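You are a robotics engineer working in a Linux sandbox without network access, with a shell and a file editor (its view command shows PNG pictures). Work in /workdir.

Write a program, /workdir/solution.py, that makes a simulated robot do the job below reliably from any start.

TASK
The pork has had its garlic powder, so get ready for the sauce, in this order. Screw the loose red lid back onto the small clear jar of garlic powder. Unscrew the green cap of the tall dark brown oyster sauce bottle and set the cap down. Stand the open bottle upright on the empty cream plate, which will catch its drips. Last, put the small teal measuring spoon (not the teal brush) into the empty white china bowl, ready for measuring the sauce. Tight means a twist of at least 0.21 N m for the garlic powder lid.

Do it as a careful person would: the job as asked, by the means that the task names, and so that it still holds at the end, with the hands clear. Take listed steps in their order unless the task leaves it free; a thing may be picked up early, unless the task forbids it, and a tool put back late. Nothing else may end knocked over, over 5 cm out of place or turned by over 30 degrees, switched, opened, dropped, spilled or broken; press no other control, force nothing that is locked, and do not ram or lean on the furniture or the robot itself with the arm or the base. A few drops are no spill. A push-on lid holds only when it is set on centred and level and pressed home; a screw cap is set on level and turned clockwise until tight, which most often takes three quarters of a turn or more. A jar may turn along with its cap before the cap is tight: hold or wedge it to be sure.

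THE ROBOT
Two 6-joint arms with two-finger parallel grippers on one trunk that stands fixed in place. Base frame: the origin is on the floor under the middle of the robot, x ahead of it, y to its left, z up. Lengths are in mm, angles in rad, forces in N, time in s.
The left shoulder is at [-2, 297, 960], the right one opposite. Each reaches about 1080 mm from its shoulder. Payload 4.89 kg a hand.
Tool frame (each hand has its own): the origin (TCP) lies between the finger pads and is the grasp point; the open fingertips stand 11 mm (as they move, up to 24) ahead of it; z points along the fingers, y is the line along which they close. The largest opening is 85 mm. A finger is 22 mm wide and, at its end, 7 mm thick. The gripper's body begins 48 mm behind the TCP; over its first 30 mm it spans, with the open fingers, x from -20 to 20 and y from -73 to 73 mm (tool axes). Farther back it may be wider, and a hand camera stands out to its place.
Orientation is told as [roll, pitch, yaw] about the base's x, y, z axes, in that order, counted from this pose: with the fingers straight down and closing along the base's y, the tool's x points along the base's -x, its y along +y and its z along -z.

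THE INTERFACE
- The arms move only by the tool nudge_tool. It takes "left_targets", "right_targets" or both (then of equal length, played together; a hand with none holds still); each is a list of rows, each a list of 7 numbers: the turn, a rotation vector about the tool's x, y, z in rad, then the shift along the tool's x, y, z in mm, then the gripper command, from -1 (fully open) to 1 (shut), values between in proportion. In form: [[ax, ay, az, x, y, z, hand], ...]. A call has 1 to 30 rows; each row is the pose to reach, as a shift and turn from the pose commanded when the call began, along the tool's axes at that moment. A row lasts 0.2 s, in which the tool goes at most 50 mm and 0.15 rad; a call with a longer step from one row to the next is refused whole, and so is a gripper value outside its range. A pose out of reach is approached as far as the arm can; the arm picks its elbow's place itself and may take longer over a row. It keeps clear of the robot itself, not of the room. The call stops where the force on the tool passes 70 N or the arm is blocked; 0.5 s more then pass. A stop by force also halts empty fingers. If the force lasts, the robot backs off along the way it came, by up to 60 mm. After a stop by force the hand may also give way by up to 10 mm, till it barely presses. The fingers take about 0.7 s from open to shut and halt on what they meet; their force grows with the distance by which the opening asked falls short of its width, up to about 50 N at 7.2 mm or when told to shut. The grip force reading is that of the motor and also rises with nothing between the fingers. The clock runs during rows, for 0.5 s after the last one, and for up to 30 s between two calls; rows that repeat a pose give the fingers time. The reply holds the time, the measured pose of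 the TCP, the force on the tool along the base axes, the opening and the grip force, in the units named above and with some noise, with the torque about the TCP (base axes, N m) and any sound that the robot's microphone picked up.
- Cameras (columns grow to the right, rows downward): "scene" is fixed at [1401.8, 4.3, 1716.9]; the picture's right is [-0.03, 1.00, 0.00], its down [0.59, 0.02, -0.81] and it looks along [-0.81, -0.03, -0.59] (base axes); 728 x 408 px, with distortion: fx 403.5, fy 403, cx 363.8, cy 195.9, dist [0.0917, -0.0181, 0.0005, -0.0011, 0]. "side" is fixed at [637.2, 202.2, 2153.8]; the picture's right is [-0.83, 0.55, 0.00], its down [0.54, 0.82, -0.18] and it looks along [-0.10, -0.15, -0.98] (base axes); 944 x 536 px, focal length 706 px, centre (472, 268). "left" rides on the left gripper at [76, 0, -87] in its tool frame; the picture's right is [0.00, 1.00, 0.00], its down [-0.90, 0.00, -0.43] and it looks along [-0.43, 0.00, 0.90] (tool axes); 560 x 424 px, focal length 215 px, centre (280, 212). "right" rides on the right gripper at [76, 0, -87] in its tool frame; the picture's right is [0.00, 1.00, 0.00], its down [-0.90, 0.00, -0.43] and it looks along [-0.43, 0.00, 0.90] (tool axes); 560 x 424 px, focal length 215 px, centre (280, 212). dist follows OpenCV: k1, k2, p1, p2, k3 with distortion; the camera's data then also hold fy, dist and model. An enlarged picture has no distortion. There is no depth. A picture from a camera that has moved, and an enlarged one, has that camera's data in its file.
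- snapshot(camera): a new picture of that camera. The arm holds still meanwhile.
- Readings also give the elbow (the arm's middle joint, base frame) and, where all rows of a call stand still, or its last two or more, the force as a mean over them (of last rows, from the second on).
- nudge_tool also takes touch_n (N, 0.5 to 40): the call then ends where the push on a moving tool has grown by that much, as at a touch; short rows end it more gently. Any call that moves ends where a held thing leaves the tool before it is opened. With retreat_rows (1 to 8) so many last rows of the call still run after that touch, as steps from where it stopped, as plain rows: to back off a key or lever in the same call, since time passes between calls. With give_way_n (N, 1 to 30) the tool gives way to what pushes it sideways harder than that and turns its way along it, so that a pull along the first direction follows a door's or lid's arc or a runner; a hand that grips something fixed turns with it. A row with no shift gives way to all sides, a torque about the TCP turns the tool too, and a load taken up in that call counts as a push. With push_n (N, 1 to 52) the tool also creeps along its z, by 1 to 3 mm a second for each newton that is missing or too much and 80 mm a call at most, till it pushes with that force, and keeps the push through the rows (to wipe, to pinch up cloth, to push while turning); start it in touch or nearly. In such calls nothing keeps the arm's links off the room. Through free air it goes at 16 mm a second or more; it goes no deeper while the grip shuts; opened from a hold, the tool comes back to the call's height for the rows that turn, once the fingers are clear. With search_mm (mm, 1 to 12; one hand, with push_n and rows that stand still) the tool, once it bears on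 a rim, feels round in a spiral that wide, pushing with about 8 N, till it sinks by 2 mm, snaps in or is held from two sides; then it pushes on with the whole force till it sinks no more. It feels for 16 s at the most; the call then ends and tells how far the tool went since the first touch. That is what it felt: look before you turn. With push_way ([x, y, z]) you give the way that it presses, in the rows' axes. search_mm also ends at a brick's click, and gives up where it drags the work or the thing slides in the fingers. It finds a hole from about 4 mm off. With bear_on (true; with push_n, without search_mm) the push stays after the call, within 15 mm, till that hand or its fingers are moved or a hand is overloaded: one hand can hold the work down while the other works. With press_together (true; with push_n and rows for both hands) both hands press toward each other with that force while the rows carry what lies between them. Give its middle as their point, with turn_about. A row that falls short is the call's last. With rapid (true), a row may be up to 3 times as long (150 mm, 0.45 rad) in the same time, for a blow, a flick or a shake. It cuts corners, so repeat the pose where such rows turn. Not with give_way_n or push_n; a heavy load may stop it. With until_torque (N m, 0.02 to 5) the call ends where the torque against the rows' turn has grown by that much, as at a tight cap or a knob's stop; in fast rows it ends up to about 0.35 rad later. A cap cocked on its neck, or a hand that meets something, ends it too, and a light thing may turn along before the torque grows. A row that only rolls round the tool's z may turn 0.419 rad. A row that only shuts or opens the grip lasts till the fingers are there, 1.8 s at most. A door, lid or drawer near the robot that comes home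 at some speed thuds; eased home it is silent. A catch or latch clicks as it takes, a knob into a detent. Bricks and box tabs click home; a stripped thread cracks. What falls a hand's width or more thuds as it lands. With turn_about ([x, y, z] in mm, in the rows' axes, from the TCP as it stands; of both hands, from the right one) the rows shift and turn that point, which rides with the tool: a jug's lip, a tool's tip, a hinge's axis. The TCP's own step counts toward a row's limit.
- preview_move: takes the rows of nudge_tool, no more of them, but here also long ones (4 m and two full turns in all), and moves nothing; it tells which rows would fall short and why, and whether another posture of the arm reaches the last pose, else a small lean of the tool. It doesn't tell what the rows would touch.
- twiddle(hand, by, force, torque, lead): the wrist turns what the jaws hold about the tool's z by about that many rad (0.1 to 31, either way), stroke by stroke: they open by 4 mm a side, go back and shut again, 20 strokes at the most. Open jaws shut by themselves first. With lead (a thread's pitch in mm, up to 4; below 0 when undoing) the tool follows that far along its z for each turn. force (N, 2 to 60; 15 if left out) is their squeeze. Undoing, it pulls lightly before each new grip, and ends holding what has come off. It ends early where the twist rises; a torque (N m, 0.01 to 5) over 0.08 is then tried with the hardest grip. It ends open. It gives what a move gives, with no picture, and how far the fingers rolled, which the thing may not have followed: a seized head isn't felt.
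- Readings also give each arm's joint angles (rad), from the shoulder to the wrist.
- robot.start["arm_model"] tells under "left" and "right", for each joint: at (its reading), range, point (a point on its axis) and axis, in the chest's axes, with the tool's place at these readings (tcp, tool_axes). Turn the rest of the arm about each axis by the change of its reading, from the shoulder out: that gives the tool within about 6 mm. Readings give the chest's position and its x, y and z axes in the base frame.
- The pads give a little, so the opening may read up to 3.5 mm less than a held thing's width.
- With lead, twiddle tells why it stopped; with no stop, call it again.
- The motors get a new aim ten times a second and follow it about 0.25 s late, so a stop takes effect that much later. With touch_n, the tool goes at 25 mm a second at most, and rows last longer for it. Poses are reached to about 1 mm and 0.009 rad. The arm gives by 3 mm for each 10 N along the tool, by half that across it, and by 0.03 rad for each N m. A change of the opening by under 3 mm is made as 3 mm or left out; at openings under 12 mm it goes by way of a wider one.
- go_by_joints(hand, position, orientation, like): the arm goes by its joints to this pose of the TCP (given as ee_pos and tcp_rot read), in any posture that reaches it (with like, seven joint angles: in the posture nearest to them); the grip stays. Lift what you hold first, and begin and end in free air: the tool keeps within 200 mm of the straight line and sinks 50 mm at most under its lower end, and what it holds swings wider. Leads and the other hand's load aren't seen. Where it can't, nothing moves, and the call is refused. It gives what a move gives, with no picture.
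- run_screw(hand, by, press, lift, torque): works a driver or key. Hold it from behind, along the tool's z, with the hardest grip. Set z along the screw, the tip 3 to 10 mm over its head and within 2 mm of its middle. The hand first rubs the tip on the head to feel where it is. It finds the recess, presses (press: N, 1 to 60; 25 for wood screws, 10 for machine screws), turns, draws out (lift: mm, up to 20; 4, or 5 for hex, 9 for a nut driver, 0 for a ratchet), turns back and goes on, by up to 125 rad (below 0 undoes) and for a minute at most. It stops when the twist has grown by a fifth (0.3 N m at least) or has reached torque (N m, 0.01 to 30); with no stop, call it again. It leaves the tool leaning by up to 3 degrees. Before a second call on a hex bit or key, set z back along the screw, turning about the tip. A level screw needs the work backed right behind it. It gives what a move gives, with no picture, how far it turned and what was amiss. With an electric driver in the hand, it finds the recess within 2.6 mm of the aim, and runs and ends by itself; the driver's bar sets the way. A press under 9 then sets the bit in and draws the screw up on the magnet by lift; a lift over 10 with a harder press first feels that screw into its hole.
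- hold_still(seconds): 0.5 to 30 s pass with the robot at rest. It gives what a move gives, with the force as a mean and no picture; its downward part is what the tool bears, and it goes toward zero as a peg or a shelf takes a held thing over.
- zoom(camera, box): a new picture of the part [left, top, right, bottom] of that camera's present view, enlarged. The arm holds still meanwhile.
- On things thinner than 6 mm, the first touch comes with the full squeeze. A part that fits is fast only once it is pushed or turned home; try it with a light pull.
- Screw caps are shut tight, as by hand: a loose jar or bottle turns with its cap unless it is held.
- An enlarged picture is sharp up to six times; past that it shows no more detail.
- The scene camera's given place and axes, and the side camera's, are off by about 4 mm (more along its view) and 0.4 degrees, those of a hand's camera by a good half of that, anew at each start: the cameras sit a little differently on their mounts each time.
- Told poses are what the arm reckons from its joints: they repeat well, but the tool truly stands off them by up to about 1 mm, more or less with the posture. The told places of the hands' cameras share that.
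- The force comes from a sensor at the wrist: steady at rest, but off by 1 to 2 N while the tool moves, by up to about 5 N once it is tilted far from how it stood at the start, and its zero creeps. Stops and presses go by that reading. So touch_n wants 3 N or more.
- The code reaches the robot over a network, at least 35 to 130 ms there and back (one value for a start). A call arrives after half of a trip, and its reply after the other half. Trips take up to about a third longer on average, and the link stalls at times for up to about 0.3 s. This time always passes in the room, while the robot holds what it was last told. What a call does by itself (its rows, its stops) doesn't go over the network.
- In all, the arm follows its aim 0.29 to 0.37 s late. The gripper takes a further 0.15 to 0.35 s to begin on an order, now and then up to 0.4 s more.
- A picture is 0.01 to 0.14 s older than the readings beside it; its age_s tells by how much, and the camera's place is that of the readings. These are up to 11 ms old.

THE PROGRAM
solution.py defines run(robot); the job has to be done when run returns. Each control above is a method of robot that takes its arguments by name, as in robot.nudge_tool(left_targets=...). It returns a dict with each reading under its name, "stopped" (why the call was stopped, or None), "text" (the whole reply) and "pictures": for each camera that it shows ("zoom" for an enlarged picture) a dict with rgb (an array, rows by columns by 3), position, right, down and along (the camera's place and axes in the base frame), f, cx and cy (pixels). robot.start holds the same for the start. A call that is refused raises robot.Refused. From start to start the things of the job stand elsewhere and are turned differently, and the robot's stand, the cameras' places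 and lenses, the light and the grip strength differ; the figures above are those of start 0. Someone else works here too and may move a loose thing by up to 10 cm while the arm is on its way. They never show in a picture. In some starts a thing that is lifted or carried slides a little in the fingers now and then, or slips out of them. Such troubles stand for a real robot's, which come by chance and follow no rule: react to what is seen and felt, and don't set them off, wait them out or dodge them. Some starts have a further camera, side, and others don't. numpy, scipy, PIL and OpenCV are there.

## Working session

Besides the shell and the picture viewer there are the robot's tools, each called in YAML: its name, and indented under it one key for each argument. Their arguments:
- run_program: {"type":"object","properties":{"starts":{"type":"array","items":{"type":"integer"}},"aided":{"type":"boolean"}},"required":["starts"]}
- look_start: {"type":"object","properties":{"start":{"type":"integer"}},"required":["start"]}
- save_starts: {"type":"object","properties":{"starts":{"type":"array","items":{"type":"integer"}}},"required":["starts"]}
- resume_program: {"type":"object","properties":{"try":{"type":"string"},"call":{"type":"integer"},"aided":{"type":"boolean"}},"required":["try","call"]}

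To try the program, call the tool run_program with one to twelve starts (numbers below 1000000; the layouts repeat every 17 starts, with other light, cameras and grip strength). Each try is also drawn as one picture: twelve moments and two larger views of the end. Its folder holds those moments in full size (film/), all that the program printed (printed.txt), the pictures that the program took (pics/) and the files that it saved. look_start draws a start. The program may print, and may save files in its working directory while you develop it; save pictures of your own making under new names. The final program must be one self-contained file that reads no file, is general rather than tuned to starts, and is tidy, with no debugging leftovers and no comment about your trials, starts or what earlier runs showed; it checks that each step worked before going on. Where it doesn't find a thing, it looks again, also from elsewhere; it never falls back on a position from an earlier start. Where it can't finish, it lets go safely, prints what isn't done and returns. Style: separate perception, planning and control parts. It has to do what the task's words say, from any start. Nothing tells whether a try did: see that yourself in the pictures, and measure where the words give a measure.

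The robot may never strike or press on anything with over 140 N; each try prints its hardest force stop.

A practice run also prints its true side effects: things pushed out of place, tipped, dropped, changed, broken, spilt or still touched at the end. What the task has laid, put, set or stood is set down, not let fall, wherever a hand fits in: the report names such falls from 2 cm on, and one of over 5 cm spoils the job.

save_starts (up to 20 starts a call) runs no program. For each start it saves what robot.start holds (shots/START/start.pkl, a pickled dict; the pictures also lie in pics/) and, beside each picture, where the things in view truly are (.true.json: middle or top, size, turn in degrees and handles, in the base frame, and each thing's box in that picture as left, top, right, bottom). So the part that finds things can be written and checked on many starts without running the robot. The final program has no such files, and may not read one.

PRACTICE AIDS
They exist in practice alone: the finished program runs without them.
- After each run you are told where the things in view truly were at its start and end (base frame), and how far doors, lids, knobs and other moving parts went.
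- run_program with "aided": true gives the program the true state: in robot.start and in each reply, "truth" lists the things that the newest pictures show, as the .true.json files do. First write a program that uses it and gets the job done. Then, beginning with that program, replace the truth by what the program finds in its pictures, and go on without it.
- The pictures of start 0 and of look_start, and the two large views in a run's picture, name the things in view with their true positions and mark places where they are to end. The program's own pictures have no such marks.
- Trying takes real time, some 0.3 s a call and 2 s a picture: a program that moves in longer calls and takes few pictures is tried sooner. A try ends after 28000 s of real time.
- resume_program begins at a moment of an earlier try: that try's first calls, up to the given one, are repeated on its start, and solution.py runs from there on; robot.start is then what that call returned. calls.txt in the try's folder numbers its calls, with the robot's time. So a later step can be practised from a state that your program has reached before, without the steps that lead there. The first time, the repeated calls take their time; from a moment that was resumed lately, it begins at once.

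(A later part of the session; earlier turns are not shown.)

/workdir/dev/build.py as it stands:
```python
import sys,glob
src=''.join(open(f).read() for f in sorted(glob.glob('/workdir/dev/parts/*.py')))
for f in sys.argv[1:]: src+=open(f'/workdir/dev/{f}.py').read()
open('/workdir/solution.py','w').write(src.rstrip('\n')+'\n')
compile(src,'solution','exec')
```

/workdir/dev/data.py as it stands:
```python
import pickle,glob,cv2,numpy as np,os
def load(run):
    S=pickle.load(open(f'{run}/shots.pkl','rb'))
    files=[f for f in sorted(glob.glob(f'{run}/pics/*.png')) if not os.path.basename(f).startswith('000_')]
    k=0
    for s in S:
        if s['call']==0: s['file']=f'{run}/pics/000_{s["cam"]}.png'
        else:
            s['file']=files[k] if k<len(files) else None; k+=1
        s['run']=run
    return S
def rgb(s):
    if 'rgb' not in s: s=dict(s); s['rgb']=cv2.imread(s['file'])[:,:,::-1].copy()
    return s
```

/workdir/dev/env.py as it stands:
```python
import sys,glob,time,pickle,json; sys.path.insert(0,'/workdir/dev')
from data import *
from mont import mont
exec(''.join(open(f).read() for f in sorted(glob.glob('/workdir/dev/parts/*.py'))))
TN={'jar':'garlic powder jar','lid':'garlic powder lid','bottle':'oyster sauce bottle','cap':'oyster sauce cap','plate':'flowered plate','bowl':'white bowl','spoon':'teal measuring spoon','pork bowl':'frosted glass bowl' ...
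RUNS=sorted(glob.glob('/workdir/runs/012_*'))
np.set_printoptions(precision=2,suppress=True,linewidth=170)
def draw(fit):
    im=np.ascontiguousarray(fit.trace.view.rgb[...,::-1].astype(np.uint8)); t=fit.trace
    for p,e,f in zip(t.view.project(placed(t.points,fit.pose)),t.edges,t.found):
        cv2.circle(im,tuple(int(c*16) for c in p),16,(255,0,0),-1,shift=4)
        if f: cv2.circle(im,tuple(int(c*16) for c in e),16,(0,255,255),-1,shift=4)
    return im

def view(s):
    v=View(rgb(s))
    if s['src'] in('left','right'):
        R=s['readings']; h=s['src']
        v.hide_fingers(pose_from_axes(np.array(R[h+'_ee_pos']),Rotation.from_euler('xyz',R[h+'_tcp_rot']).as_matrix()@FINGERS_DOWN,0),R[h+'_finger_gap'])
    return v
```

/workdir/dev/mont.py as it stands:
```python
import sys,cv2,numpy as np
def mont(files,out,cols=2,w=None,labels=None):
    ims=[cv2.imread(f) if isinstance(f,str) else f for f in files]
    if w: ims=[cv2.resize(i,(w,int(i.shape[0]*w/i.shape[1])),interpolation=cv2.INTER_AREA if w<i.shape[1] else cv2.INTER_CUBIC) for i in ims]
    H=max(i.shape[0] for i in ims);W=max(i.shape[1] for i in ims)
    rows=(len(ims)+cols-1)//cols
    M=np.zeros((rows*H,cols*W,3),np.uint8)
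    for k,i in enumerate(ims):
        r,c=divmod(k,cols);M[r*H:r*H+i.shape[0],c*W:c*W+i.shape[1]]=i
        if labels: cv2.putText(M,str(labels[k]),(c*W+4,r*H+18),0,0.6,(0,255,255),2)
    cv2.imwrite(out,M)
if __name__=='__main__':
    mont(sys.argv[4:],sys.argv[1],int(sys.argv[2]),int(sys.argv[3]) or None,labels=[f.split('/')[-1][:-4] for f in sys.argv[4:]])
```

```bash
        view = self.close_up(np.r_[xy, look.foot + look.top], look.radius + 24)
        rough = fit_anew(view, look, xy, 14.0)
        fit = Fit(view, look, rough.pose, 4.0, np.array([99, 99, 6, 0, 0, 0 if look.round else 1.0]))
        if fit.support < self.SURE:
            return None
        if abs(fit.pose[2] - look.foot) < 9:
            fit.pose[2] = look.foot
            fit.pose[:2] = optimize.least_squares(
                lambda xy: softened(fit.trace.misfit(np.r_[xy, fit.pose[2:]]) / 6), rough.pose[:2]).x
            if calibrating:
                self.learn(look, fit)
        self.places[name] = fit.pose[:2].copy()
        return fit.pose

    def learn(self, look, fit):
        """Refine the right camera's mount by one more fit, unless the thing has moved meanwhile."""
        earlier = [fits for known, fits in self.series[-1:] if known is look and distance(fits[-1].pose, fit.pose) < 16]
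        if earlier:
            earlier[0].append(fit)
        else:
            self.series.append((look, [fit]))
        self.mount[:], poses = calibrate([fits for _, fits in self.series], self.mount)
        fit.pose = poses[-1]

    def held(self, look, hold):
        """How a round thing now lies in the right hand, given how it lay; None if it does not show."""
        tool = self.link.pose("right")
        expected = hold.thing(tool)
        view = self.close_up(raised(expected, look.top / 2)[:3], look.radius + 20)
        loose = Fit(view, look, expected, 10.0, np.array([20, 20, 6, 0.15, 0.15, 0]))
        if loose.support < 0.4:
            return None
        change = loose.pose - expected
        if abs(change[2]) > 1.5 or np.linalg.norm(change[3:5]) > 0.05:
            return Hold(tool, loose.pose)
        return Hold(tool, Fit(view, look, np.r_[loose.pose[:2], expected[2:]], 3.0).pose)

'''
open(p,'w').write(s)

p='parts/c_plan.py'; s=open(p).read()
a=s.index('def disc_spheres'); b=s.index('class ArmModel')
s=s[:a]+'''def disc_spheres(radius, height):
    ring = (radius - height / 2) * heading(np.arange(12) * np.pi / 6)
    return np.c_[ring, np.full(12, height / 2), np.full(12, height / 2 + 1)]


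LID_SPHERES = disc_spheres(LID_RADIUS, LID_HEIGHT)
CAP_SPHERES = disc_spheres(CAP_RADIUS, CAP_HEIGHT)
BOTTLE_SPHERES = np.r_[disc_spheres(42.0, 16.0), [(0, 0, z, 43) for z in range(45, 270, 25)]]
SPOON_SPHERES = np.array([(SPOON_HEAD, 0, 10, 16)] + [(x, 0, 5, 8) for x in range(-30, 62, 10)], float)


'''+s[b:]
s=s.replace('''            for foot, top, radius in stack:
                beside, beyond = out - radius, np.maximum(foot - height, height - top)
''','''            for foot, top, outer, inner in stack:
                beside = np.maximum(out - outer, inner - out) if inner else out - outer
                beyond = np.maximum(foot - height, height - top)
''')
a=s.index('    def viewpoint('); b=s.index('    def half_turn(')
s=s[:a]+'''    def viewpoint(self, xy, stations, opening, near_yaw, load=None):
        """A downward pose by a place; stations are (height, way to the place on the camera's side)."""
        options = []
        for rank, (z, ahead) in enumerate(stations):
            for yaw in self.yaws(xy)[::2]:
                pose = make_pose(xy + ahead * heading(yaw), z, yaw)
                options.append((abs(yaw - near_yaw) + 2.0 * rank, [pose, pose]))
        found = self.best(options, opening, load, enough=22.0)
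        return None if found is None else found[0]

    def outlook(self, xy, z, back=0.0, load=None):
        """A pose that looks out over a place from the arm's side, leaning if it lies far off."""
        azimuth = float(self.arm.azimuth(np.asarray(xy, float)))
        options = []
        for rise, lean, further in itertools.product((0, 60, 130), (0.25, 0.4, 0.6), (0, 50, 110)):
            pose = make_pose(xy - (back + further) * heading(azimuth), z + rise, azimuth,
                             lean_toward(heading(azimuth), lean))
            options.append((rise + 150 * lean + further, [pose, pose]))
        found = self.best(options, 85, load, enough=25.0)
        return None if found is None else found[0]

'''+s[b:]
s=s.rstrip('\n')+'''

    def side_grasp(self, xy, z, later):
        """The way in to a bottle from the side, camera below, in a grasp that also reaches a later place."""
        azimuth = float(self.arm.azimuth(xy))
        options = []
        for turn in np.arange(-0.8, 0.81, 0.1):
            grasp = make_pose(xy, z, azimuth + turn, lean_toward(heading(azimuth + turn), 1.13))
            if self.clearance(np.r_[later, z + 35, grasp[3:]], 85, ignore=("bottle",))[0] > 0:
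                options.append((abs(turn - 0.1), [drawn_back(grasp, 110), grasp]))
        return self.best(options, 85, ignore=("bottle",), enough=20.0)

    def spoon_grasp(self, spoon, opening, near_yaw):
        """The way in to the spoon's handle, leaning as little as reach and neighbours allow."""
        leans = [np.zeros(2)] + [lean_toward(heading(angle), size) for size in (0.1, 0.2, 0.3, 0.42, 0.55)
                                 for angle in np.arange(16) * np.pi / 8]
        middle = float(self.arm.azimuth(spoon[:2]))
        options = []
        for lean, along, flip in itertools.product(leans, (-18.0, -4.0), (0.0, np.pi)):
            yaw = middle + wrapped(spoon[5] + flip - middle)
            tips = make_pose(placed(np.array([along, 0.0, 0.0]), spoon), COUNTER + 6, yaw, lean)
            grasp = drawn_back(tips, fingertip_reach(0))
            sideways = abs(lean @ heading(yaw))
            cost = np.linalg.norm(lean) + sideways + 0.01 * (along + 18) + 0.05 * abs(yaw - near_yaw)
            options.append((cost, [drawn_back(grasp, 75), grasp]))
        return self.best(options, opening, enough=14.0)

    def spoon_release(self, bowl, hold, near_yaw):
        """The way down into the bowl, head first, the handle rising toward the wall."""
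        options = []
        for yaw, tilt, roll in itertools.product(np.arange(24) * np.pi / 12, (0.4, 0.3, 0.15), (0, -0.25, 0.25)):
            spoon = make_pose(bowl + 10 * heading(yaw), COUNTER + BOWL_FLOOR + 49 * np.sin(tilt) - 4, yaw,
                              lean_toward(heading(yaw), tilt) + roll * heading(yaw))
            low = hold.tool(spoon, float(self.arm.azimuth(bowl)))
            cost = 3 * (0.4 - tilt) + 2 * abs(roll) + 0.1 * abs(low[5] - near_yaw) + np.linalg.norm(low[3:5])
            options.append((cost, [raised(low, BOWL_RIM + 12), low]))
        return self.best(options, 24, enough=10.0)

'''
open(p,'w').write(s)
p='parts/a_head.py'; s=open(p).read()
s=s.replace('''def tool_axes(poses)''','''def drawn_back(pose, way):
    return shifted(pose, -way * tool_axes(pose)[:, 2])


def tool_axes(poses)''')
open(p,'w').write(s)

p='parts/d_ctl.py'; s=open(p).read()
s=s.replace('''        self.load = None
        self.told = np.zeros(6)
        self.told = self.pose
''','''        self.told = link.pose(side)
        self.hold, self.load = None, None
''')
s=s.replace('''        axes = Rotation.from_euler("xyz", self.reading("tcp_rot")).as_matrix() @ FINGERS_DOWN
        return pose_from_axes(np.array(self.reading("ee_pos"), float), axes, self.told[5])
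''','''        return self.link.pose(self.side, self.told[5])
''')
s=s.replace('return float(self.reading("finger_gap"))','return self.link.gap(self.side)')
s=s.replace('''    def hold(self, rows=4, **options):
        """Stand still, so that force and torque are read as means."""
        return self.play(np.tile(self.told, (rows, 1)), **options)
''','''    def rest(self, pose=None):
        """Stand still, here or at a pose close by, so that force and torque are read as means."""
        return self.play(np.tile(self.told if pose is None else pose, (4, 1)))

    def take(self, thing, spheres):
        """Note that the hand holds a thing that now has a pose."""
        self.hold = Hold(self.pose, thing)
        self.load = self.hold.spheres(spheres)

    def release(self, opening):
        self.grip(opening)
        self.hold, self.load = None, None
''')
s=s.rstrip('\n')+'''

    def pose(self, side, near_yaw=0.0):
        axes = Rotation.from_euler("xyz", self.readings[f"{side}_tcp_rot"]).as_matrix() @ FINGERS_DOWN
        return pose_from_axes(np.array(self.readings[f"{side}_ee_pos"], float), axes, near_yaw)

    def gap(self, side):
        return float(self.readings[f"{side}_finger_gap"])

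'''
open(p,'w').write(s)
E
cat > parts/e_job.py <<'E'

# ======================================================================================
# The steps of the job
# ======================================================================================

class Bench:
    """The hands and the sight, with the ways of looking that all steps share."""

    PARK = make_pose((380, 380), 1330)
    LOOKOUTS = [make_pose((590, -130), 1310), make_pose((480, -20), 1330, 0.5),
                make_pose((620, -330), 1290, 0.0, (0.0, -0.3)), make_pose((560, -60), 1290, 0.6, (0.17, -0.25))]

    def __init__(self, robot):
        self.link = Link(robot)
        self.sight = Sight(self.link)
        self.places = self.sight.places
        chest = np.array(robot.start["chest position"], float)
        self.left, self.right = (Hand(self.link, side, Planner(robot.start["arm_model"][side], chest, self.places))
                                 for side in ("left", "right"))
        self.free_place = None

    def survey(self):
        """Find the things from above, from further lookouts while any is missing."""
        self.left.travel(self.PARK)
        views = self.sight.overviews
        for lookout in self.LOOKOUTS:
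            self.right.travel(lookout)
            views += self.sight.take_all()
            missing = [name for name in self.sight.looks if name not in self.places and not self.sight.find(name, views)]
            self.places["pork bowl"] = find_pork_bowl(views)
            if not missing and self.places["pork bowl"] is not None:
                return

    def search(self, name):
        """Look for a thing that is not where it was: from here, then from the lookouts."""
        views = self.sight.take_all()
        for lookout in self.LOOKOUTS:
            if self.sight.find(name, views):
                return
            self.right.travel(lookout)
            views = self.sight.take_all() + views[:1]
        if not self.sight.find(name, views):
            raise Setback(f"the {name} is nowhere to be seen")

    def locate(self, name, viewpoint, calibrating=False):
        """A thing's pose, measured from the pose that viewpoint gives for its place."""
        for _ in range(3):
            if name in self.places:
                before = self.places[name]
                self.right.travel(viewpoint(before))
                pose = self.sight.measure(name, calibrating)
                if pose is not None:
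                    return pose
            self.search(name)
        raise Setback(f"the {name} does not show clearly")

    def confirm(self, name, within):
        """Measure a thing once more from where the hand is; it must not have moved."""
        before = self.places[name]
        pose = self.sight.measure(name)
        if pose is None or distance(pose, before) > within:
            raise Setback(f"the {name} is no longer where it was")
        return pose

    def pick_disc(self, name, spheres, depth, turn):
        """Pick up the lid or the cap where it lies, with the TCP so far over its foot."""
        hand, radius = self.right, self.sight.looks[name].radius
        hand.release(min(85.0, 2 * radius + 24))
        thing = self.locate(name, lambda xy: hand.plan.viewpoint(
            xy, [(1030, 0), (1100, 0), (1200, 0), (1260, -40)], hand.gap, hand.told[5]))
        way = hand.plan.descent(thing[:2], thing[2] + depth + 45, thing[2] + depth, hand.gap, hand.told[5] + turn)
        if way is None:
            raise Setback(f"no room for the hand at the {name}")
        hand.travel(way[0])
        thing = self.confirm(name, 6.0)
        if hand.feel(make_pose(thing, thing[2] + depth, hand.told[5]), 5.0):
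            raise Setback(f"the fingers touched something beside the {name}")
        hand.grip(0)
        if abs(hand.gap - 2 * radius) > 6:
            raise Setback(f"the fingers missed the {name}")
        hand.take(thing, spheres)
        hand.go(raised(hand.told, 22), 20.0)


class JarClosing:
    """Sets the lid on the jar and screws it tight."""

    GRASP_DEPTH = 20.0
    LOOSE_OPENING = 77.0
    SNUG, TIGHT, ENOUGH = 0.18, 0.33, 0.26
    GIVE = 0.3

    def __init__(self, bench):
        self.bench, self.hand, self.sight = bench, bench.right, bench.sight
        self.look = self.sight.looks["lid"]
        self.seated, self.turned, self.tries = False, 0.0, 0

    def __call__(self):
        if not self.seated:
            if self.hand.hold is None:
                self.pick_lid()
            self.seat_lid()
        self.tighten()

    def pick_lid(self):
        bench, hand = self.bench, self.hand
        self.sight.looks["lid"] = self.look
        if sum(len(fits) for _, fits in self.sight.series) < 3:
            self.calibrate()
        self.sight.watch()
        self.tries += 1
        bench.pick_disc("lid", LID_SPHERES, self.GRASP_DEPTH, 1.1 * (self.tries - 1))
        bench.free_place = bench.places.pop("lid")
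        del self.sight.looks["lid"]

    def calibrate(self):
        """Learn the right camera's mount from the lid, seen from high up and from opposite sides."""
        bench, hand = self.bench, self.hand
        lid = bench.locate("lid", lambda xy: hand.plan.viewpoint(xy, [(1200, 0), (1260, 0), (1260, -60)], 85, 0.0), True)
        for pose in hand.plan.half_turn(lid[:2], [1030, 1090, 1150, 1240], 0.3) or []:
            hand.travel(pose)
            if self.sight.measure("lid", True) is None:
                self.sight.series.clear()
                raise Setback("the lid is no longer where it was")

    def check_lid(self):
        """Measure how the lid lies in the hand; returns how far it has shifted there."""
        hand = self.hand
        hold = self.sight.held(self.look, hand.hold) if hand.gap > 50 else None
        if hold is None:
            raise Setback("the lid does not lie well in the hand")
        shift, hand.hold = np.linalg.norm(hold.foot - hand.hold.foot), hold
        return shift

    def spins(self):
        span = self.hand.plan.stroke(self.bench.places["jar"], LID_HOME + self.GRASP_DEPTH, self.LOOSE_OPENING,
                                     2.6, ignore=("jar",))
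        if span is None:
            raise Setback("no room to turn the lid")
        return span

    def seat_lid(self):
        bench, hand = self.bench, self.hand
        stations = [(JAR_RIM + rise, ahead) for rise, ahead in ((49, 66), (49, 40), (94, 66), (154, 66), (230, 40))]
        jar = bench.locate("jar", lambda xy: hand.plan.viewpoint(xy, stations, hand.gap, self.spins()[1], hand.load), True)
        self.check_lid()
        low, high = self.spins()
        yaw = float(np.clip(hand.told[5], min(low + 0.4, high), high))
        hand.travel(hand.hold.level(jar, JAR_RIM + 12, yaw), 25.0)
        aim, step, last = jar[:2].copy(), 1.0, np.zeros(2)
        for _ in range(9):
            self.check_lid()
            hand.settle(hand.hold.level(aim, JAR_RIM + 4, yaw), 0.25)
            hand.rest()
            free_force, free_torque = hand.force, hand.torque
            if not hand.feel(hand.hold.level(aim, LID_HOME - 4, yaw)):
                raise Setback("there is no jar under the lid")
            if hand.hold.thing(hand.pose)[2] < JAR_RIM - 6:
                bench.places["jar"], self.seated, self.turned = aim, True, 0.0
                return
            hand.rest(raised(hand.told, -8 * self.GIVE))
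            toward = self.contact_side(hand.force - free_force, hand.torque - free_torque)
            step *= 0.6 if toward @ last < -0.3 else 1.2
            aim, last = aim + step * toward, toward
            hand.go(hand.hold.level(aim - step * toward, JAR_RIM + 4, yaw), 5.0)
        raise Setback("the lid does not sink onto the jar's neck")

    def contact_side(self, force, torque):
        """The level direction from the lid's middle to where it bears on the rim."""
        tool = self.hand.pose
        torque = 1000 * torque - np.cross(self.hand.hold.thing(tool)[:3] - tool[:3], force)
        return unit([-torque[1], torque[0]])

    def pressed(self, yaw, push):
        """The pose that turns the lid to a spin and presses the jar to the counter."""
        return self.hand.hold.level(self.bench.places["jar"], self.foot - self.GIVE * push, yaw)

    def regrip(self, yaw):
        """Let the lid go, turn back and take it again."""
        hand, xy = self.hand, self.bench.places["jar"]
        if hand.hold is not None:
            hand.go(self.pressed(hand.told[5], 0.0), 8.0)
            hand.release(self.LOOSE_OPENING)
        hand.go(make_pose(xy, LID_HOME + self.GRASP_DEPTH + 2, hand.told[5]), 8.0)
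        hand.settle(make_pose(xy, LID_HOME + self.GRASP_DEPTH + 2, yaw))
        hand.grip(0)
        if abs(hand.gap - 2 * LID_RADIUS) > 5:
            raise Setback("the fingers missed the lid on the jar")
        hand.take(make_pose(xy, self.foot), LID_SPHERES)

    def tighten(self):
        hand = self.hand
        low, high = self.spins()
        self.foot = hand.hold.thing(hand.pose)[2]
        hand.rest()
        self.idle_twist = hand.torque[2]
        while self.turned < 4 * np.pi:
            if hand.told[5] < low + 0.3:
                self.regrip(high)
            start = hand.told[5]
            hand.go(self.pressed(start, 30.0), 5.0)
            yaws = np.linspace(start, low, int((start - low) / 0.1) + 2)[1:]
            stopped = hand.play([self.pressed(yaw, 30.0) for yaw in yaws], until_torque=self.SNUG)
            self.turned += start - hand.told[5]
            if stopped and self.wring(low, high):
                return self.finish()
        raise Setback("the lid does not get tight")

    def wring(self, low, high):
        """Turn on in small steps till the twist shows that the lid is tight."""
        hand, twists = self.hand, []
        if hand.told[5] < low + 0.15:
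            self.regrip(high)
        for push in (34, 34, 34, 42, 42, 42, 42):
            hand.go(self.pressed(hand.told[5], push), 5.0)
            hand.rest(self.pressed(hand.told[5] - 0.06, push))
            self.turned += 0.06
            twists.append(hand.torque[2] - self.idle_twist)
            if twists[-1] > self.TIGHT:
                return True
        return np.median(twists[-3:]) > self.ENOUGH

    def finish(self):
        hand = self.hand
        hand.go(self.pressed(hand.told[5], 0.0), 5.0)
        hand.release(85)
        hand.go(raised(hand.told, 45), 20.0)
        self.sight.looks["jar"] = lid_look(LID_HOME)
        self.bench.confirm("jar", 10.0)


class BottleWork:
    """Opens the bottle, held by the left hand, and stands it on the plate."""

    GRASP_HEIGHT = 186.0
    CAP_DEPTH = 21.0
    CAP_OPENING = 58.0
    LEAD = 3.3

    def __init__(self, bench):
        self.bench, self.left, self.right, self.sight = bench, bench.left, bench.right, bench.sight
        self.places = bench.places

    def locate_cap(self):
        stations = [(CAP_FOOT + 63, ahead) for ahead in (-30, -60, -90)]
        plan = self.right.plan
        return self.bench.locate("bottle", lambda xy: plan.viewpoint(xy, stations, 85, float(plan.arm.azimuth(xy))))

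    def grasp(self, bottle, confirm):
        """Take the upright bottle, which has a pose, from the side."""
        hand = self.left
        way = hand.plan.side_grasp(bottle[:2], bottle[2] + self.GRASP_HEIGHT, self.places["plate"])
        if way is None:
            raise Setback("no room for the left hand at the bottle")
        hand.release(85)
        hand.travel(way[0])
        confirm()
        if hand.feel(way[1], 6.0, 5.0):
            raise Setback("the fingers touched something on the way to the bottle")
        hand.grip(0)
        if not 58 < hand.gap < 78:
            raise Setback("the fingers missed the bottle")
        hand.take(bottle, BOTTLE_SPHERES)

    def cap_spins(self, xy):
        return self.right.plan.stroke(xy, CAP_FOOT + self.CAP_DEPTH + 35, self.CAP_OPENING, 3.0, ignore=("bottle",))

    def carry(self, xy, rise):
        """Lift the bottle and take it over a place."""
        hand = self.left
        foot = hand.hold.thing(hand.told)
        hand.go(raised(hand.told, COUNTER + rise - foot[2]), 12.0)
        hand.travel(shifted(hand.told, np.r_[xy - foot[:2], 0.0]), 18.0, ignore=("bottle", "plate"))
        self.places["bottle"] = np.array(xy)

    def lower(self, floor):
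        """Lower the bottle till it stands; it must be on the floor that is expected."""
        hand = self.left
        touched = hand.feel(raised(hand.told, floor - 8 - hand.hold.thing(hand.told)[2]), 5.0, 3.0)
        if not touched or hand.hold.thing(hand.pose)[2] > floor + 9:
            raise Setback("the bottle did not come to stand where it should")

    def bring_in_reach(self):
        """Shift the bottle toward the free place if the right hand cannot get at its cap."""
        here = self.places["bottle"]
        if self.cap_spins(here) is not None:
            return
        places = [here + way * heading(angle) for way in range(20, 200, 15) for angle in np.arange(24) * np.pi / 12]
        toward = unit(self.bench.free_place - here)
        for xy in places:
            centres = BOTTLE_SPHERES[:, :3] + np.r_[xy, COUNTER]
            if (unit(xy - here) @ toward > 0.5 and self.cap_spins(xy + 8 * unit(here - xy)) is not None
                    and self.left.plan.room(centres, BOTTLE_SPHERES[:, 3], ("bottle",)).min() > 18):
                self.carry(xy, 10.0)
                return self.lower(COUNTER)
        raise Setback("the cap is out of the right hand's reach")

    def unscrew(self):
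        hand = self.right
        self.sight.watch()
        if self.left.hold is None:
            cap = self.locate_cap()
            self.grasp(make_pose(cap, COUNTER), lambda: self.bench.confirm("bottle", 4.0))
        self.bring_in_reach()
        cap = self.locate_cap()
        low, high = self.cap_spins(cap[:2])
        grasp = make_pose(cap, CAP_FOOT + self.CAP_DEPTH, low)
        hand.travel(raised(grasp, 35))
        hand.release(self.CAP_OPENING)
        hand.settle(raised(grasp, 28))
        if hand.feel(grasp, 6.0):
            raise Setback("the fingers touched the cap from above")
        for _ in range(7):
            hand.grip(0)
            if abs(hand.gap - 2 * CAP_RADIUS) > 6:
                raise Setback("the fingers missed the cap")
            hand.go(raised(spun(grasp, high - low), self.LEAD * (high - low) / (2 * np.pi)), turn_step=0.12)
            if not hand.feel(raised(hand.told, 24), 6.0, 3.0):
                hand.take(raised(make_pose(hand.pose, hand.pose[2]), -self.CAP_DEPTH), CAP_SPHERES)
                del self.sight.looks["bottle"]
                return
            hand.grip(self.CAP_OPENING)
            grasp[2] = min(grasp[2] + 1.0, CAP_FOOT + self.CAP_DEPTH + 2)
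            hand.settle(grasp)
        raise Setback("the cap does not come off")

    def set_cap_down(self):
        hand = self.right
        depth = hand.hold.foot[2]
        way = hand.plan.descent(self.bench.free_place, COUNTER + depth + 25, COUNTER + depth, self.CAP_OPENING,
                                float(hand.plan.arm.azimuth(self.bench.free_place)), hand.load)
        if way is None:
            raise Setback("no room to set the cap down")
        hand.travel(way[0], 30.0)
        if not hand.feel(raised(way[1], -8), 4.0, 3.0):
            raise Setback("the cap did not reach the counter")
        hand.release(self.CAP_OPENING)
        hand.go(raised(hand.told, 50), 20.0)
        self.sight.looks["cap"], self.places["cap"] = cap_look(COUNTER), self.bench.free_place
        hand.grip(85)
        self.bench.confirm("cap", 25.0)

    def stand_on_plate(self):
        bench, hand = self.bench, self.left
        plate = bench.locate("plate", lambda xy: self.right.plan.outlook(xy, 1300, 270))
        self.carry(plate[:2], PLATE_RIM + 10)
        self.lower(COUNTER + PLATE_FLOOR)
        hand.release(85)
        hand.go(drawn_back(hand.told, 115), 20.0)
        views = self.sight.take_all()
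        bottle = find_band(views, plate[:2], COUNTER + PLATE_FLOOR)
        if bottle is None or distance(bottle, plate) > 22:
            raise Setback("the bottle does not show on the plate")
        hand.travel(bench.PARK)


class SpoonPlacing:
    """Puts the measuring spoon into the bowl."""

    OPENING = 26.0

    def __init__(self, bench):
        self.bench, self.hand, self.sight = bench, bench.right, bench.sight

    def __call__(self):
        if self.hand.hold is None:
            self.pick(self.locate())
        self.put()

    def locate(self):
        bench, hand = self.bench, self.hand
        views = self.sight.overviews
        for _, guess in spoon_candidates(views)[:3]:
            hand.travel(hand.plan.outlook(guess[:2], 1110))
            fresh = self.sight.watch()
            found = spoon_candidates(fresh[:1])
            if found and found[0][0] > 0.2:
                match, spoon = fit_spoon(self.sight.close_up(found[0][1][:3], 90), found[0][1], 9.0)
                if match > 0.4:
                    bench.places["brush"] = find_brush(views[:3] + fresh, spoon)
                    return spoon
        raise Setback("the spoon is nowhere to be seen")

    def pick(self, spoon):
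        hand = self.hand
        way = hand.plan.spoon_grasp(spoon, self.OPENING, hand.told[5])
        if way is None:
            raise Setback("no room for the hand at the spoon")
        hand.release(self.OPENING)
        hand.travel(way[0])
        match, again = fit_spoon(self.sight.close_up(spoon[:3], 90), spoon, 6.0)
        if match < 0.2:
            raise Setback("the spoon is no longer where it was")
        hand.settle(drawn_back(way[1], 25))
        hand.feel(drawn_back(way[1], -10), 4.0, 3.0)
        hand.grip(0)
        if not 4 < hand.gap < 16:
            raise Setback("the fingers missed the spoon")
        hand.take(spoon, SPOON_SPHERES)
        hand.go(way[0], 15.0)

    def put(self):
        bench, hand = self.bench, self.hand
        way = hand.plan.spoon_release(bench.places["bowl"], hand.hold, hand.told[5])
        if way is None:
            raise Setback("no room for the hand in the bowl")
        hand.travel(way[0], 25.0)
        bowl = bench.confirm("bowl", 12.0)
        way = hand.plan.spoon_release(bowl[:2], hand.hold, hand.told[5])
        hand.travel(way[0], 25.0)
        hand.feel(raised(way[1], -6), 3.5, 3.0)
        hand.release(self.OPENING)
        hand.go(raised(hand.told, 110), 20.0)
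        hand.grip(85)
        hand.travel(hand.plan.outlook(bowl[:2], 1150))
        view = self.sight.take("right")
        if teal_area(view, bowl[:2], COUNTER + 40, 0, 80) < 700:
            raise Setback("the spoon does not show in the bowl")


def run(robot):
    bench = Bench(robot)
    bottle = BottleWork(bench)
    bench.survey()
    for step in (JarClosing(bench), bottle.unscrew, bottle.set_cap_down, bottle.stand_on_plate, SpoonPlacing(bench)):
        step()
    bench.right.travel(bench.LOOKOUTS[0])
E
cat > dev_run.py <<'E'

_run=run
def run(robot):
    import traceback
    spy=Spy(robot); G=globals()
    def tr(name):
        t=spy.truth.get(TN.get(name,'')); return None if t is None else np.array(t['centre'])
    def wrap(cls,meth,show):
        f=getattr(cls,meth) if cls else G[meth]
        def g(*a,**k):
            spy.tag=meth+' '+' '.join(x for x in a if isinstance(x,str))
            r=f(*a,**k)
            try: print('##',meth,show(a,r))
            except Exception as e: print('## show failed',meth,e)
            return r
        if cls: setattr(cls,meth,g)
        else: G[meth]=g
    np.set_printoptions(precision=2,suppress=True,linewidth=200)
    wrap(Sight,'measure',lambda a,r:(a[1],r,'truth',tr(a[1]),'mount',a[0].mount[:3]))
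    wrap(Sight,'held',lambda a,r:r and (r.foot,r.axes[:,2]*57.3,'lid',r.thing(a[0].link.pose('right')),tr('lid')))
    wrap(Sight,'watch',lambda a,r:{k:v.round().tolist() for k,v in a[0].places.items() if v is not None})
    wrap(Bench,'survey',lambda a,r:{k:(v-tr(k)[:2]).round().tolist() if tr(k) is not None else v for k,v in a[0].places.items()})
    wrap(JarClosing,'contact_side',lambda a,r:r)
    wrap(JarClosing,'wring',lambda a,r:(r,np.degrees(a[0].turned)))
    wrap(SpoonPlacing,'locate',lambda a,r:(r,tr('spoon'),a[0].bench.places.get('brush')))
    wrap(Planner,'spoon_grasp',lambda a,r:(r[1],a[0].path_clearance(r,26)))
    wrap(Planner,'spoon_release',lambda a,r:(r[1],a[0].path_clearance(r,26)))
    wrap(None,'find_band',lambda a,r:(r,tr('bottle')))
    wrap(None,'teal_area',lambda a,r:r)
    _init=Setback.__init__
    def init(s,*a): print('!! SETBACK',*a); _init(s,*a)
    Setback.__init__=init
    try: _run(spy)
    except Exception: traceback.print_exc(); print(traceback.format_exc())
E
sed -i 's/^exec(/exec(/' env.py; python3 build.py hooks dev_run; cd ..; python3 -c "import solution"; python3 -m pyflakes solution.py 2>/dev/null | head
```

```text
(no output)
```

run_program:
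  starts: [17]
  aided: true

```text
start 17: the program ran to its end; ended at 251 s after 163 calls; force stops 0; side effects: garlic powder/cap is still touched; picture: runs/013_start17/film.png
truly, at the start (base frame, mm): garlic powder jar middle [485.0, -65.0, 970.0], turned 105.0 degrees; oyster sauce bottle middle [469.0, 41.0, 1061.0], turned -1.0 degrees; flowered plate middle [750.0, 230.0, 926.0], turned 90.0 degrees; teal measuring spoon middle [854.0, -283.0, 917.0], turned 1.0 degrees; white bowl middle [825.0, 10.0, 957.0], turned 90.0 degrees; oyster sauce cap middle [469.0, 41.0, 1204.0], turned -1.0 degrees
truly, at the end (base frame, mm): garlic powder jar middle [485.0, -66.0, 970.0], turned -65.0 degrees; oyster sauce bottle middle [469.0, 41.0, 1061.0], turned -1.0 degrees; flowered plate middle [750.0, 230.0, 926.0], turned 90.0 degrees; teal measuring spoon middle [854.0, -283.0, 917.0], turned 1.0 degrees; white bowl middle [825.0, 10.0, 957.0], turned 90.0 degrees; garlic powder lid middle [485.0, -66.0, 1021.0], turned 150.0 degrees; oyster sauce cap middle [469.0, 41.0, 1204.0], turned -1.0 degrees; cutting board middle [566.0, -322.0, 922.0], turned 98.0 degrees; frosted glass bowl middle [624.0, -330.0, 992.0], turned 90.0 degrees
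6.1   
  [150] t229.3 r n1 p[484.7 -64.6 1035.4] r[-0.005 0.0 2.585] F[-1.5 -0.9 22.2] T[-0.11 0.19 0.12] g63.6/46.2   
  [151] t230.8 r n4 p[485.2 -65.0 1035.2] r[-0.005 -0.002 2.526] F[0.7 0.0 21.9] T[-0.2 0.06 0.18] g63.6/46.1   
  [152] t231.8 r n1 p[485.2 -65.1 1035.2] r[-0.005 -0.002 2.524] F[0.8 0.2 21.7] T[-0.23 0.08 0.1] g63.6/45.5   
  [153] t233.3 r n4 p[484.7 -65.6 1035.2] r[-0.005 0.002 2.468] F[0.3 -2.0 22.3] T[-0.12 0.22 0.17] g63.6/45.9   
  [154] t234.2 r n1 p[484.7 -65.5 1035.2] r[-0.005 0.002 2.464] F[-0.9 -3.4 28.9] T[-0.13 0.25 0.1] g63.6/45.4   
  [155] t235.9 r n4 p[484.8 -64.8 1034.9] r[-0.005 0.0 2.412] F[-0.3 -2.3 28.9] T[-0.17 0.12 0.25] g63.6/45.1   
  [156] t236.8 r n1 p[484.8 -64.8 1034.9] r[-0.005 0.0 2.409] F[-0.5 -2.5 29.0] T[-0.14 0.1 0.14] g63.6/45.8   
  [157] t238.3 r n4 p[485.3 -65.1 1034.9] r[-0.007 0.001 2.351] F[1.0 -0.9 28.7] T[-0.13 0.31 0.24] g63.6/46.2   
  [158] t239.3 r n1 p[485.2 -65.1 1034.9] r[-0.007 0.002 2.348] F[0.8 -1.1 28.4] T[-0.11 0.29 0.15] g63.6/46.0   
  [159] t240.8 r n4 p[485.3 -65.1 1034.9] r[-0.007 0.0 2.292] F[0.8 -1.3 28.1] T[-0.15 0.11 0.23] g63.6/46.0   
  [160] t241.7 r n1 p[485.3 -65.1 1034.9] r[-0.007 0.0 2.29] F[0.6 -1.3 28.3] T[-0.14 0.12 0.13] g63.6/45.9   
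  [161] t243.2 r n4 p[485.1 -65.0 1034.9] r[-0.007 0.002 2.229] F[0.3 -0.9 28.6] T[-0.13 0.24 0.22] g63.6/45.6   
## wring (np.False_, np.float64(712.4146624827398))
  [162] t244.2 r n1 p[485.1 -64.9 1035.0] r[-0.005 0.002 2.225] F[0.1 -2.1 20.1] T[-0.11 0.11 0.12] g63.6/46.1   
  [163] t250.9 r n16 p[484.5 -65.6 1035.1] r[-0.005 -0.005 0.663] F[0.1 0.6 19.4] T[-0.03 0.24 0.21] g63.6/45.9 {'until_torque': 0.18}  
!! SETBACK the lid does not get tight
Traceback (most recent call last):
  File "solution.py", line 1513, in run
    try: _run(spy)
         ~~~~^^^^^
  File "solution.py", line 1444, in run
    step()
    ~~~~^^
  File "solution.py", line 1121, in __call__
    self.tighten()
    ~~~~~~~~~~~~^^
  File "solution.py", line 1225, in tighten
    raise Setback("the lid does not get tight")
<run_path>.Setback: the lid does not get tight
Traceback (most recent call last):
  File "solution.py", line 1513, in run
    try: _run(spy)
         ~~~~^^^^^
  File "solution.py", line 1444, in run
    step()
    ~~~~^^
  File "solution.py", line 1121, in __call__
    self.tighten()
    ~~~~~~~~~~~~^^
  File "solution.py", line 1225, in tighten
    raise Setback("the lid does not get tight")
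<run_path>.Setback: the lid does not get tight
```

```bash
cd /workdir
sed -i "s#+glob.glob('/workdir/runs/013_\*')##" dev/env.py; head -75 runs/013_start17/printed.txt | cut -c1-200
```

```text
  [1] snapshot right 
  [2] t2.1 l n6 p[379.9 379.6 1329.7] r[-0.005 0.0 0.0] F[-0.5 0.1 0.4] T[-0.01 -0.07 0.02] g85.3/0.1   
  [3] t4.2 r n7 p[590.0 -129.9 1309.6] r[0.002 0.001 0.002] F[0.2 0.1 -0.6] T[-0.02 0.02 0.0] g85.3/0.2   
  [4] snapshot right survey 
  [5] snapshot scene survey 
  [6] snapshot side survey 
## survey {'lid': [4.0, 3.0], 'bottle': [1.0, -0.0], 'jar': [2.0, 2.0], 'plate': [2.0, 2.0], 'bowl': [4.0, 1.0], 'pork bowl': [4.0, 4.0]}
  [7] t10.7 r n5 p[663.1 -6.9 1199.8] r[-0.003 0.004 0.017] F[0.2 -0.1 -0.2] T[0.02 0.01 0.01] g85.3/0.1   
  [8] zoom right measure lid
## measure ('lid', array([661.13,  -8.2 , 914.  ,   0.  ,   0.  ,  -0.08]), 'truth', array([660., -10., 922.]), 'mount', array([-0.  ,  0.08, -0.16]))
  [9] t15.8 r n20 p[661.2 -7.9 1052.1] r[0.003 0.0 2.714] F[-0.1 0.1 -0.7] T[-0.02 -0.01 0.01] g85.3/0.0   
  [10] t17.1 r n3 p[661.2 -7.7 1030.0] r[0.004 -0.002 3.115] F[0.1 -0.1 -0.4] T[0.02 0.02 0.01] g85.3/0.1   
  [11] zoom right measure lid
## measure ('lid', array([659.45, -10.02, 914.  ,   0.  ,   0.  ,   0.06]), 'truth', array([660., -10., 922.]), 'mount', array([-1.54, -0.95, -1.96]))
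  [12] t22.0 r n20 p[661.0 -7.6 1030.0] r[0.002 0.002 0.353] F[0.1 0.3 -0.2] T[-0.03 0.03 0.01] g85.3/0.0   
  [13] t22.9 r n1 p[661.0 -7.6 1029.9] r[0.0 0.002 0.214] F[-0.2 -0.2 -0.2] T[0.04 -0.03 0.01] g85.3/0.1   
  [14] zoom right measure lid
## measure ('lid', array([658.86, -10.07, 914.  ,   0.  ,   0.  ,  -0.  ]), 'truth', array([660., -10., 922.]), 'mount', array([-1.43,  0.69, -2.56]))
  [15] snapshot right watch 
  [16] snapshot scene watch 
  [17] snapshot side watch 
## watch {'lid': [659.0, -10.0], 'bottle': [470.0, 41.0], 'jar': [487.0, -63.0], 'plate': [752.0, 232.0], 'bowl': [829.0, 11.0], 'pork bowl': [628.0, -326.0]}
  [18] t24.9 r n1 p[661.0 -7.6 1029.9] r[0.0 0.002 0.216] F[0.0 -0.1 -0.4] T[0.01 0.0 0.01] g85.3/0.0   
  [19] t25.8 r n1 p[658.4 -10.0 1029.9] r[0.002 0.0 0.216] F[-0.2 0.4 -0.4] T[-0.04 -0.03 0.0] g85.3/0.0   
  [20] zoom right measure lid
## measure ('lid', array([658.83, -10.17, 914.  ,   0.  ,   0.  ,   0.  ]), 'truth', array([660., -10., 922.]), 'mount', array([-1.43,  0.69, -2.56]))
  [21] t27.1 r n2 p[658.8 -9.7 978.9] r[0.0 0.002 0.216] F[-0.1 0.2 -0.6] T[-0.01 -0.01 0.01] g85.3/0.0   
  [22] zoom right measure lid
## measure ('lid', array([658.58, -10.08, 914.  ,   0.  ,   0.  ,   0.  ]), 'truth', array([660., -10., 922.]), 'mount', array([-1.43,  0.69, -2.56]))
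  [23] t30.3 r n12 p[658.5 -9.6 933.7] r[0.0 0.002 0.216] F[0.0 -0.1 -0.7] T[0.02 0.0 0.01] g85.3/0.0 {'touch_n': 5.0}  
  [24] t32.5 r n1 p[658.5 -9.6 933.7] r[0.002 0.002 0.216] F[0.0 -0.2 -0.8] T[0.04 0.01 0.02] g63.2/45.2   
  [25] t33.6 r n2 p[658.6 -9.7 955.8] r[0.0 0.002 0.216] F[-0.5 0.0 -1.0] T[0.0 -0.06 -0.01] g63.2/45.6   
  [26] t39.0 r n23 p[428.2 -79.4 1074.8] r[0.003 0.0 2.976] F[0.7 0.0 -0.5] T[0.01 0.1 -0.01] g63.2/44.9   
  [27] t40.3 r n2 p[420.6 -70.8 1074.4] r[0.003 0.0 -3.033] F[-0.2 -0.4 -0.6] T[0.06 -0.03 -0.01] g63.2/45.0   
  [28] zoom right measure jar
## measure ('jar', array([483.81, -65.16, 914.  ,   0.  ,   0.  ,   0.26]), 'truth', array([485., -65., 970.]), 'mount', array([-1.43,  0.73, -2.74]))
  [29] zoom right held 
## held (array([-10.13,  -0.07,  24.14]), array([ -7.54,   0.17, -56.8 ]), 'lid', array([ 410.53,  -71.9 , 1050.26,    0.01,   -0.13,    3.03]), array([ 420.,  -70., 1063.]))
  [30] t42.6 r n6 p[495.1 -71.5 1060.4] r[0.003 -0.131 2.653] F[-0.6 -0.1 -1.2] T[0.01 -0.05 -0.01] g63.2/45.1   
  [31] zoom right held 
## held (array([-0.96,  0.75, 18.91]), array([ -0.61,  -0.28, -57.3 ]), 'lid', array([ 491.7 ,  -70.61, 1041.78,    0.05,    0.11,    2.44]), array([ 494.,  -71., 1049.]))
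  [32] t43.6 r n1 p[485.2 -64.6 1049.6] r[-0.007 -0.011 2.651] F[-0.2 -0.6 -0.6] T[0.1 -0.01 -0.01] g63.2/45.5   
  [33] t44.6 r n1 p[484.8 -65.4 1048.5] r[-0.005 -0.011 2.651] F[0.5 0.0 -0.5] T[0.01 0.08 0.0] g63.2/44.9   
  [34] t45.5 r n1 p[484.8 -65.4 1048.5] r[-0.005 -0.011 2.651] F[0.3 -0.1 -0.3] T[0.02 0.07 -0.02] g63.2/45.2   
  [35] t46.4 r n1 p[485.2 -64.4 1048.6] r[-0.005 -0.011 2.651] F[-0.1 -0.3 -0.2] T[0.03 -0.01 0.0] g63.2/44.8   
  [36] t47.9 r n4 p[485.2 -64.4 1048.6] r[-0.005 -0.011 2.651] F[-0.1 -0.3 -0.6] T[0.04 -0.01 -0.01] g63.2/44.2   
  [37] t49.7 r n6 p[485.8 -65.3 1035.8] r[-0.005 -0.009 2.651] F[-0.3 0.1 0.3] T[-0.04 -0.06 -0.01] g63.2/45.0 {'touch_n': 4.0} row 6 (right hand): touch 
  [38] t51.2 r n4 p[485.8 -65.3 1035.8] r[-0.005 -0.009 2.651] F[0.1 -0.1 -0.4] T[-0.03 -0.01 0.0] g63.2/44.8   
  [39] t52.3 r n2 p[485.3 -64.1 1035.4] r[-0.002 -0.002 2.651] F[-1.3 -0.6 19.2] T[-0.32 0.02 0.01] g63.2/44.9   
  [40] t57.0 r n20 p[483.7 -65.3 1034.7] r[-0.002 -0.012 0.66] F[2.6 1.6 17.7] T[0.04 0.15 0.04] g63.2/45.7 {'until_torque': 0.18}  
  [41] t58.2 r n2 p[482.9 -66.5 1035.0] r[-0.002 -0.007 0.658] F[-0.3 0.2 -2.0] T[-0.03 -0.04 0.01] g63.2/45.2   
  [42] t59.3 r n1 p[483.1 -66.3 1036.0] r[-0.002 -0.007 0.658] F[-0.2 0.3 -0.6] T[-0.04 -0.01 -0.01] g76.8/0.1   
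  [43] t60.2 r n1 p[483.9 -65.0 1035.4] r[0.002 0.005 0.658] F[0.2 -0.1 -0.8] T[0.02 0.03 -0.01] g76.8/0.1   
  [44] t63.9 r n15 p[483.9 -64.8 1035.5] r[0.003 -0.003 2.658] F[-0.1 -0.5 -0.4] T[0.08 0.0 0.0] g76.8/0.1   
  [45] t64.8 r n1 p[483.5 -65.6 1034.8] r[0.002 -0.004 2.657] F[0.0 -0.2 -0.3] T[0.04 0.01 -0.01] g76.8/0.1   
  [46] t66.8 r n1 p[483.6 -65.5 1035.1] r[0.002 -0.004 2.657] F[0.2 0.0 -0.2] T[0.0 0.04 0.0] g63.9/44.8   
  [47] t68.0 r n2 p[483.7 -65.4 1035.0] r[0.002 -0.002 2.657] F[-2.1 -1.6 19.8] T[-0.12 0.24 0.01] g63.9/45.0   
  [48] t72.9 r n21 p[484.9 -65.2 1033.7] r[-0.001 -0.005 0.658] F[2.5 -3.2 17.1] T[-0.11 0.14 0.05] g63.9/45.6 {'until_torque': 0.18}  
  [49] t74.0 r n2 p[483.1 -64.9 1034.0] r[0.007 -0.002 0.655] F[0.3 -0.4 -0.6] T[0.06 0.05 0.0] g63.9/45.3   
  [50] t75.3 r n1 p[483.3 -65.0 1034.7] r[0.007 -0.002 0.655] F[0.3 -0.2 -0.6] T[0.03 0.05 0.0] g77.5/0.0   
  [51] t76.3 r n1 p[483.3 -65.0 1034.7] r[0.007 -0.002 0.655] F[0.3 0.1 -0.5] T[-0.01 0.06 -0.01] g77.5/0.1   
  [52] t80.0 r n15 p[483.6 -65.0 1034.9] r[0.003 -0.005 2.655] F[-0.2 -0.3 -0.5] T[0.05 -0.02 -0.01] g77.5/0.0   
  [53] t82.2 r n1 p[483.5 -65.1 1035.2] r[0.003 -0.005 2.655] F[-0.4 -0.3 -0.6] T[0.03 -0.02 0.0] g63.2/45.5   
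  [54] t83.3 r n2 p[483.6 -65.0 1035.0] r[0.002 -0.004 2.655] F[-3.5 -2.6 21.1] T[-0.07 0.29 0.01] g63.2/46.1   
  [55] t85.2 r n21 p[483.5 -65.0 1034.8] r[0.0 -0.003 2.172] F[0.1 -0.6 0.4] T[0.07 -0.02 -0.03] g63.2/45.6 {'until_torque': 0.18} row 7 (right hand): the torque grew by the amount asked 
  [56] t86.4 r n2 p[483.5 -65.0 1034.7] r[0.0 -0.003 2.178] F[-2.2 -2.3 21.8] T[-0.07 0.27 -0.04] g63.2/45.4   
  [57] t87.9 r n4 p[483.6 -64.8 1034.7] r[0.0 -0.004 2.126] F[-2.0 -1.9 22.1] T[-0.09 0.3 0.22] g63.2/45.7   
  [58] t88.8 r n1 p[483.6 -64.8 1034.7] r[0.0 -0.004 2.124] F[-2.1 -2.1 22.0] T[-0.07 0.29 0.15] g63.2/45.4   
  [59] t90.3 r n4 p[483.8 -64.6 1034.7] r[0.0 -0.003 2.07] F[-2.0 -2.0 21.8] T[0.0 0.22 0.21] g63.2/45.8   
  [60] t91.2 r n1 p[483.8 -64.6 1034.6] r[0.0 -0.004 2.066] F[-2.1 -1.9 21.8] T[-0.02 0.21 0.14] g63.2/45.5   
  [61] t92.8 r n4 p[484.1 -65.0 1034.5] r[-0.001 -0.003 2.011] F[0.6 -0.5 22.0] T[-0.09 0.29 0.19] g63.2/46.0   
  [62] t93.7 r n1 p[484.3 -64.9 1034.5] r[0.0 -0.004 2.007] F[-1.5 -2.2 26.5] T[-0.11 0.43 0.12] g63.2/46.3   
  [63] t95.2 r n4 p[484.3 -65.0 1034.5] r[-0.002 -0.005 1.946] F[-1.1 -0.3 26.7] T[-0.09 0.34 0.25] g63.2/45.7   
  [64] t96.1 r n1 p[484.3 -65.0 1034.5] r[-0.001 -0.006 1.943] F[-1.1 -0.5 26.6] T[-0.06 0.32 0.15] g63.2/45.4   
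  [65] t97.7 r n4 p[484.6 -64.8 1034.5] r[0.0 -0.006 1.887] F[-2.1 -1.9 26.5] T[-0.11 0.27 0.27] g63.2/45.4   
```

```bash
cd /workdir; ls runs/013_start17/pics | grep png | tr '\n' ' '; python3 dev/mont.py view/m.png 3 560 runs/013_start17/pics/028_zoom.png runs/013_start17/pics/029_zoom.png runs/013_start17/pics/031_zoom.png
```

```text
000_left.png 000_right.png 000_scene.png 000_side.png 001_right.png 004_right.png 005_scene.png 006_side.png 009_zoom.png 013_zoom.png 017_zoom.png 018_right.png 019_scene.png 020_side.png 023_zoom.png 025_zoom.png 033_zoom.png 034_zoom.png 036_zoom.png [ WARN:0@0.013] global loadsave.cpp:275 findDecoder imread_('runs/013_start17/pics/028_zoom.png'): can't open/read file: check file path/integrity
[ WARN:0@0.013] global loadsave.cpp:275 findDecoder imread_('runs/013_start17/pics/029_zoom.png'): can't open/read file: check file path/integrity
[ WARN:0@0.013] global loadsave.cpp:275 findDecoder imread_('runs/013_start17/pics/031_zoom.png'): can't open/read file: check file path/integrity
Traceback (most recent call last):
  File "/workdir/dev/mont.py", line 13, in <module>
    mont(sys.argv[4:],sys.argv[1],int(sys.argv[2]),int(sys.argv[3]) or None,labels=[f.split('/')[-1][:-4] for f in sys.argv[4:]])
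    ~~~~^^^^^^^^^^^^^^^^^^^^^^^^^^^^^^^^^^^^^^^^^^^^^^^^^^^^^^^^^^^^^^^^^^^^^^^^^^^^^^^^^^^^^^^^^^^^^^^^^^^^^^^^^^^^^^^^^^^^^^^^^
  File "/workdir/dev/mont.py", line 4, in mont
    if w: ims=[cv2.resize(i,(w,int(i.shape[0]*w/i.shape[1])),interpolation=cv2.INTER_AREA if w<i.shape[1] else cv2.INTER_CUBIC) for i in ims]
                                   ^^^^^^^
AttributeError: 'NoneType' object has no attribute 'shape'
```

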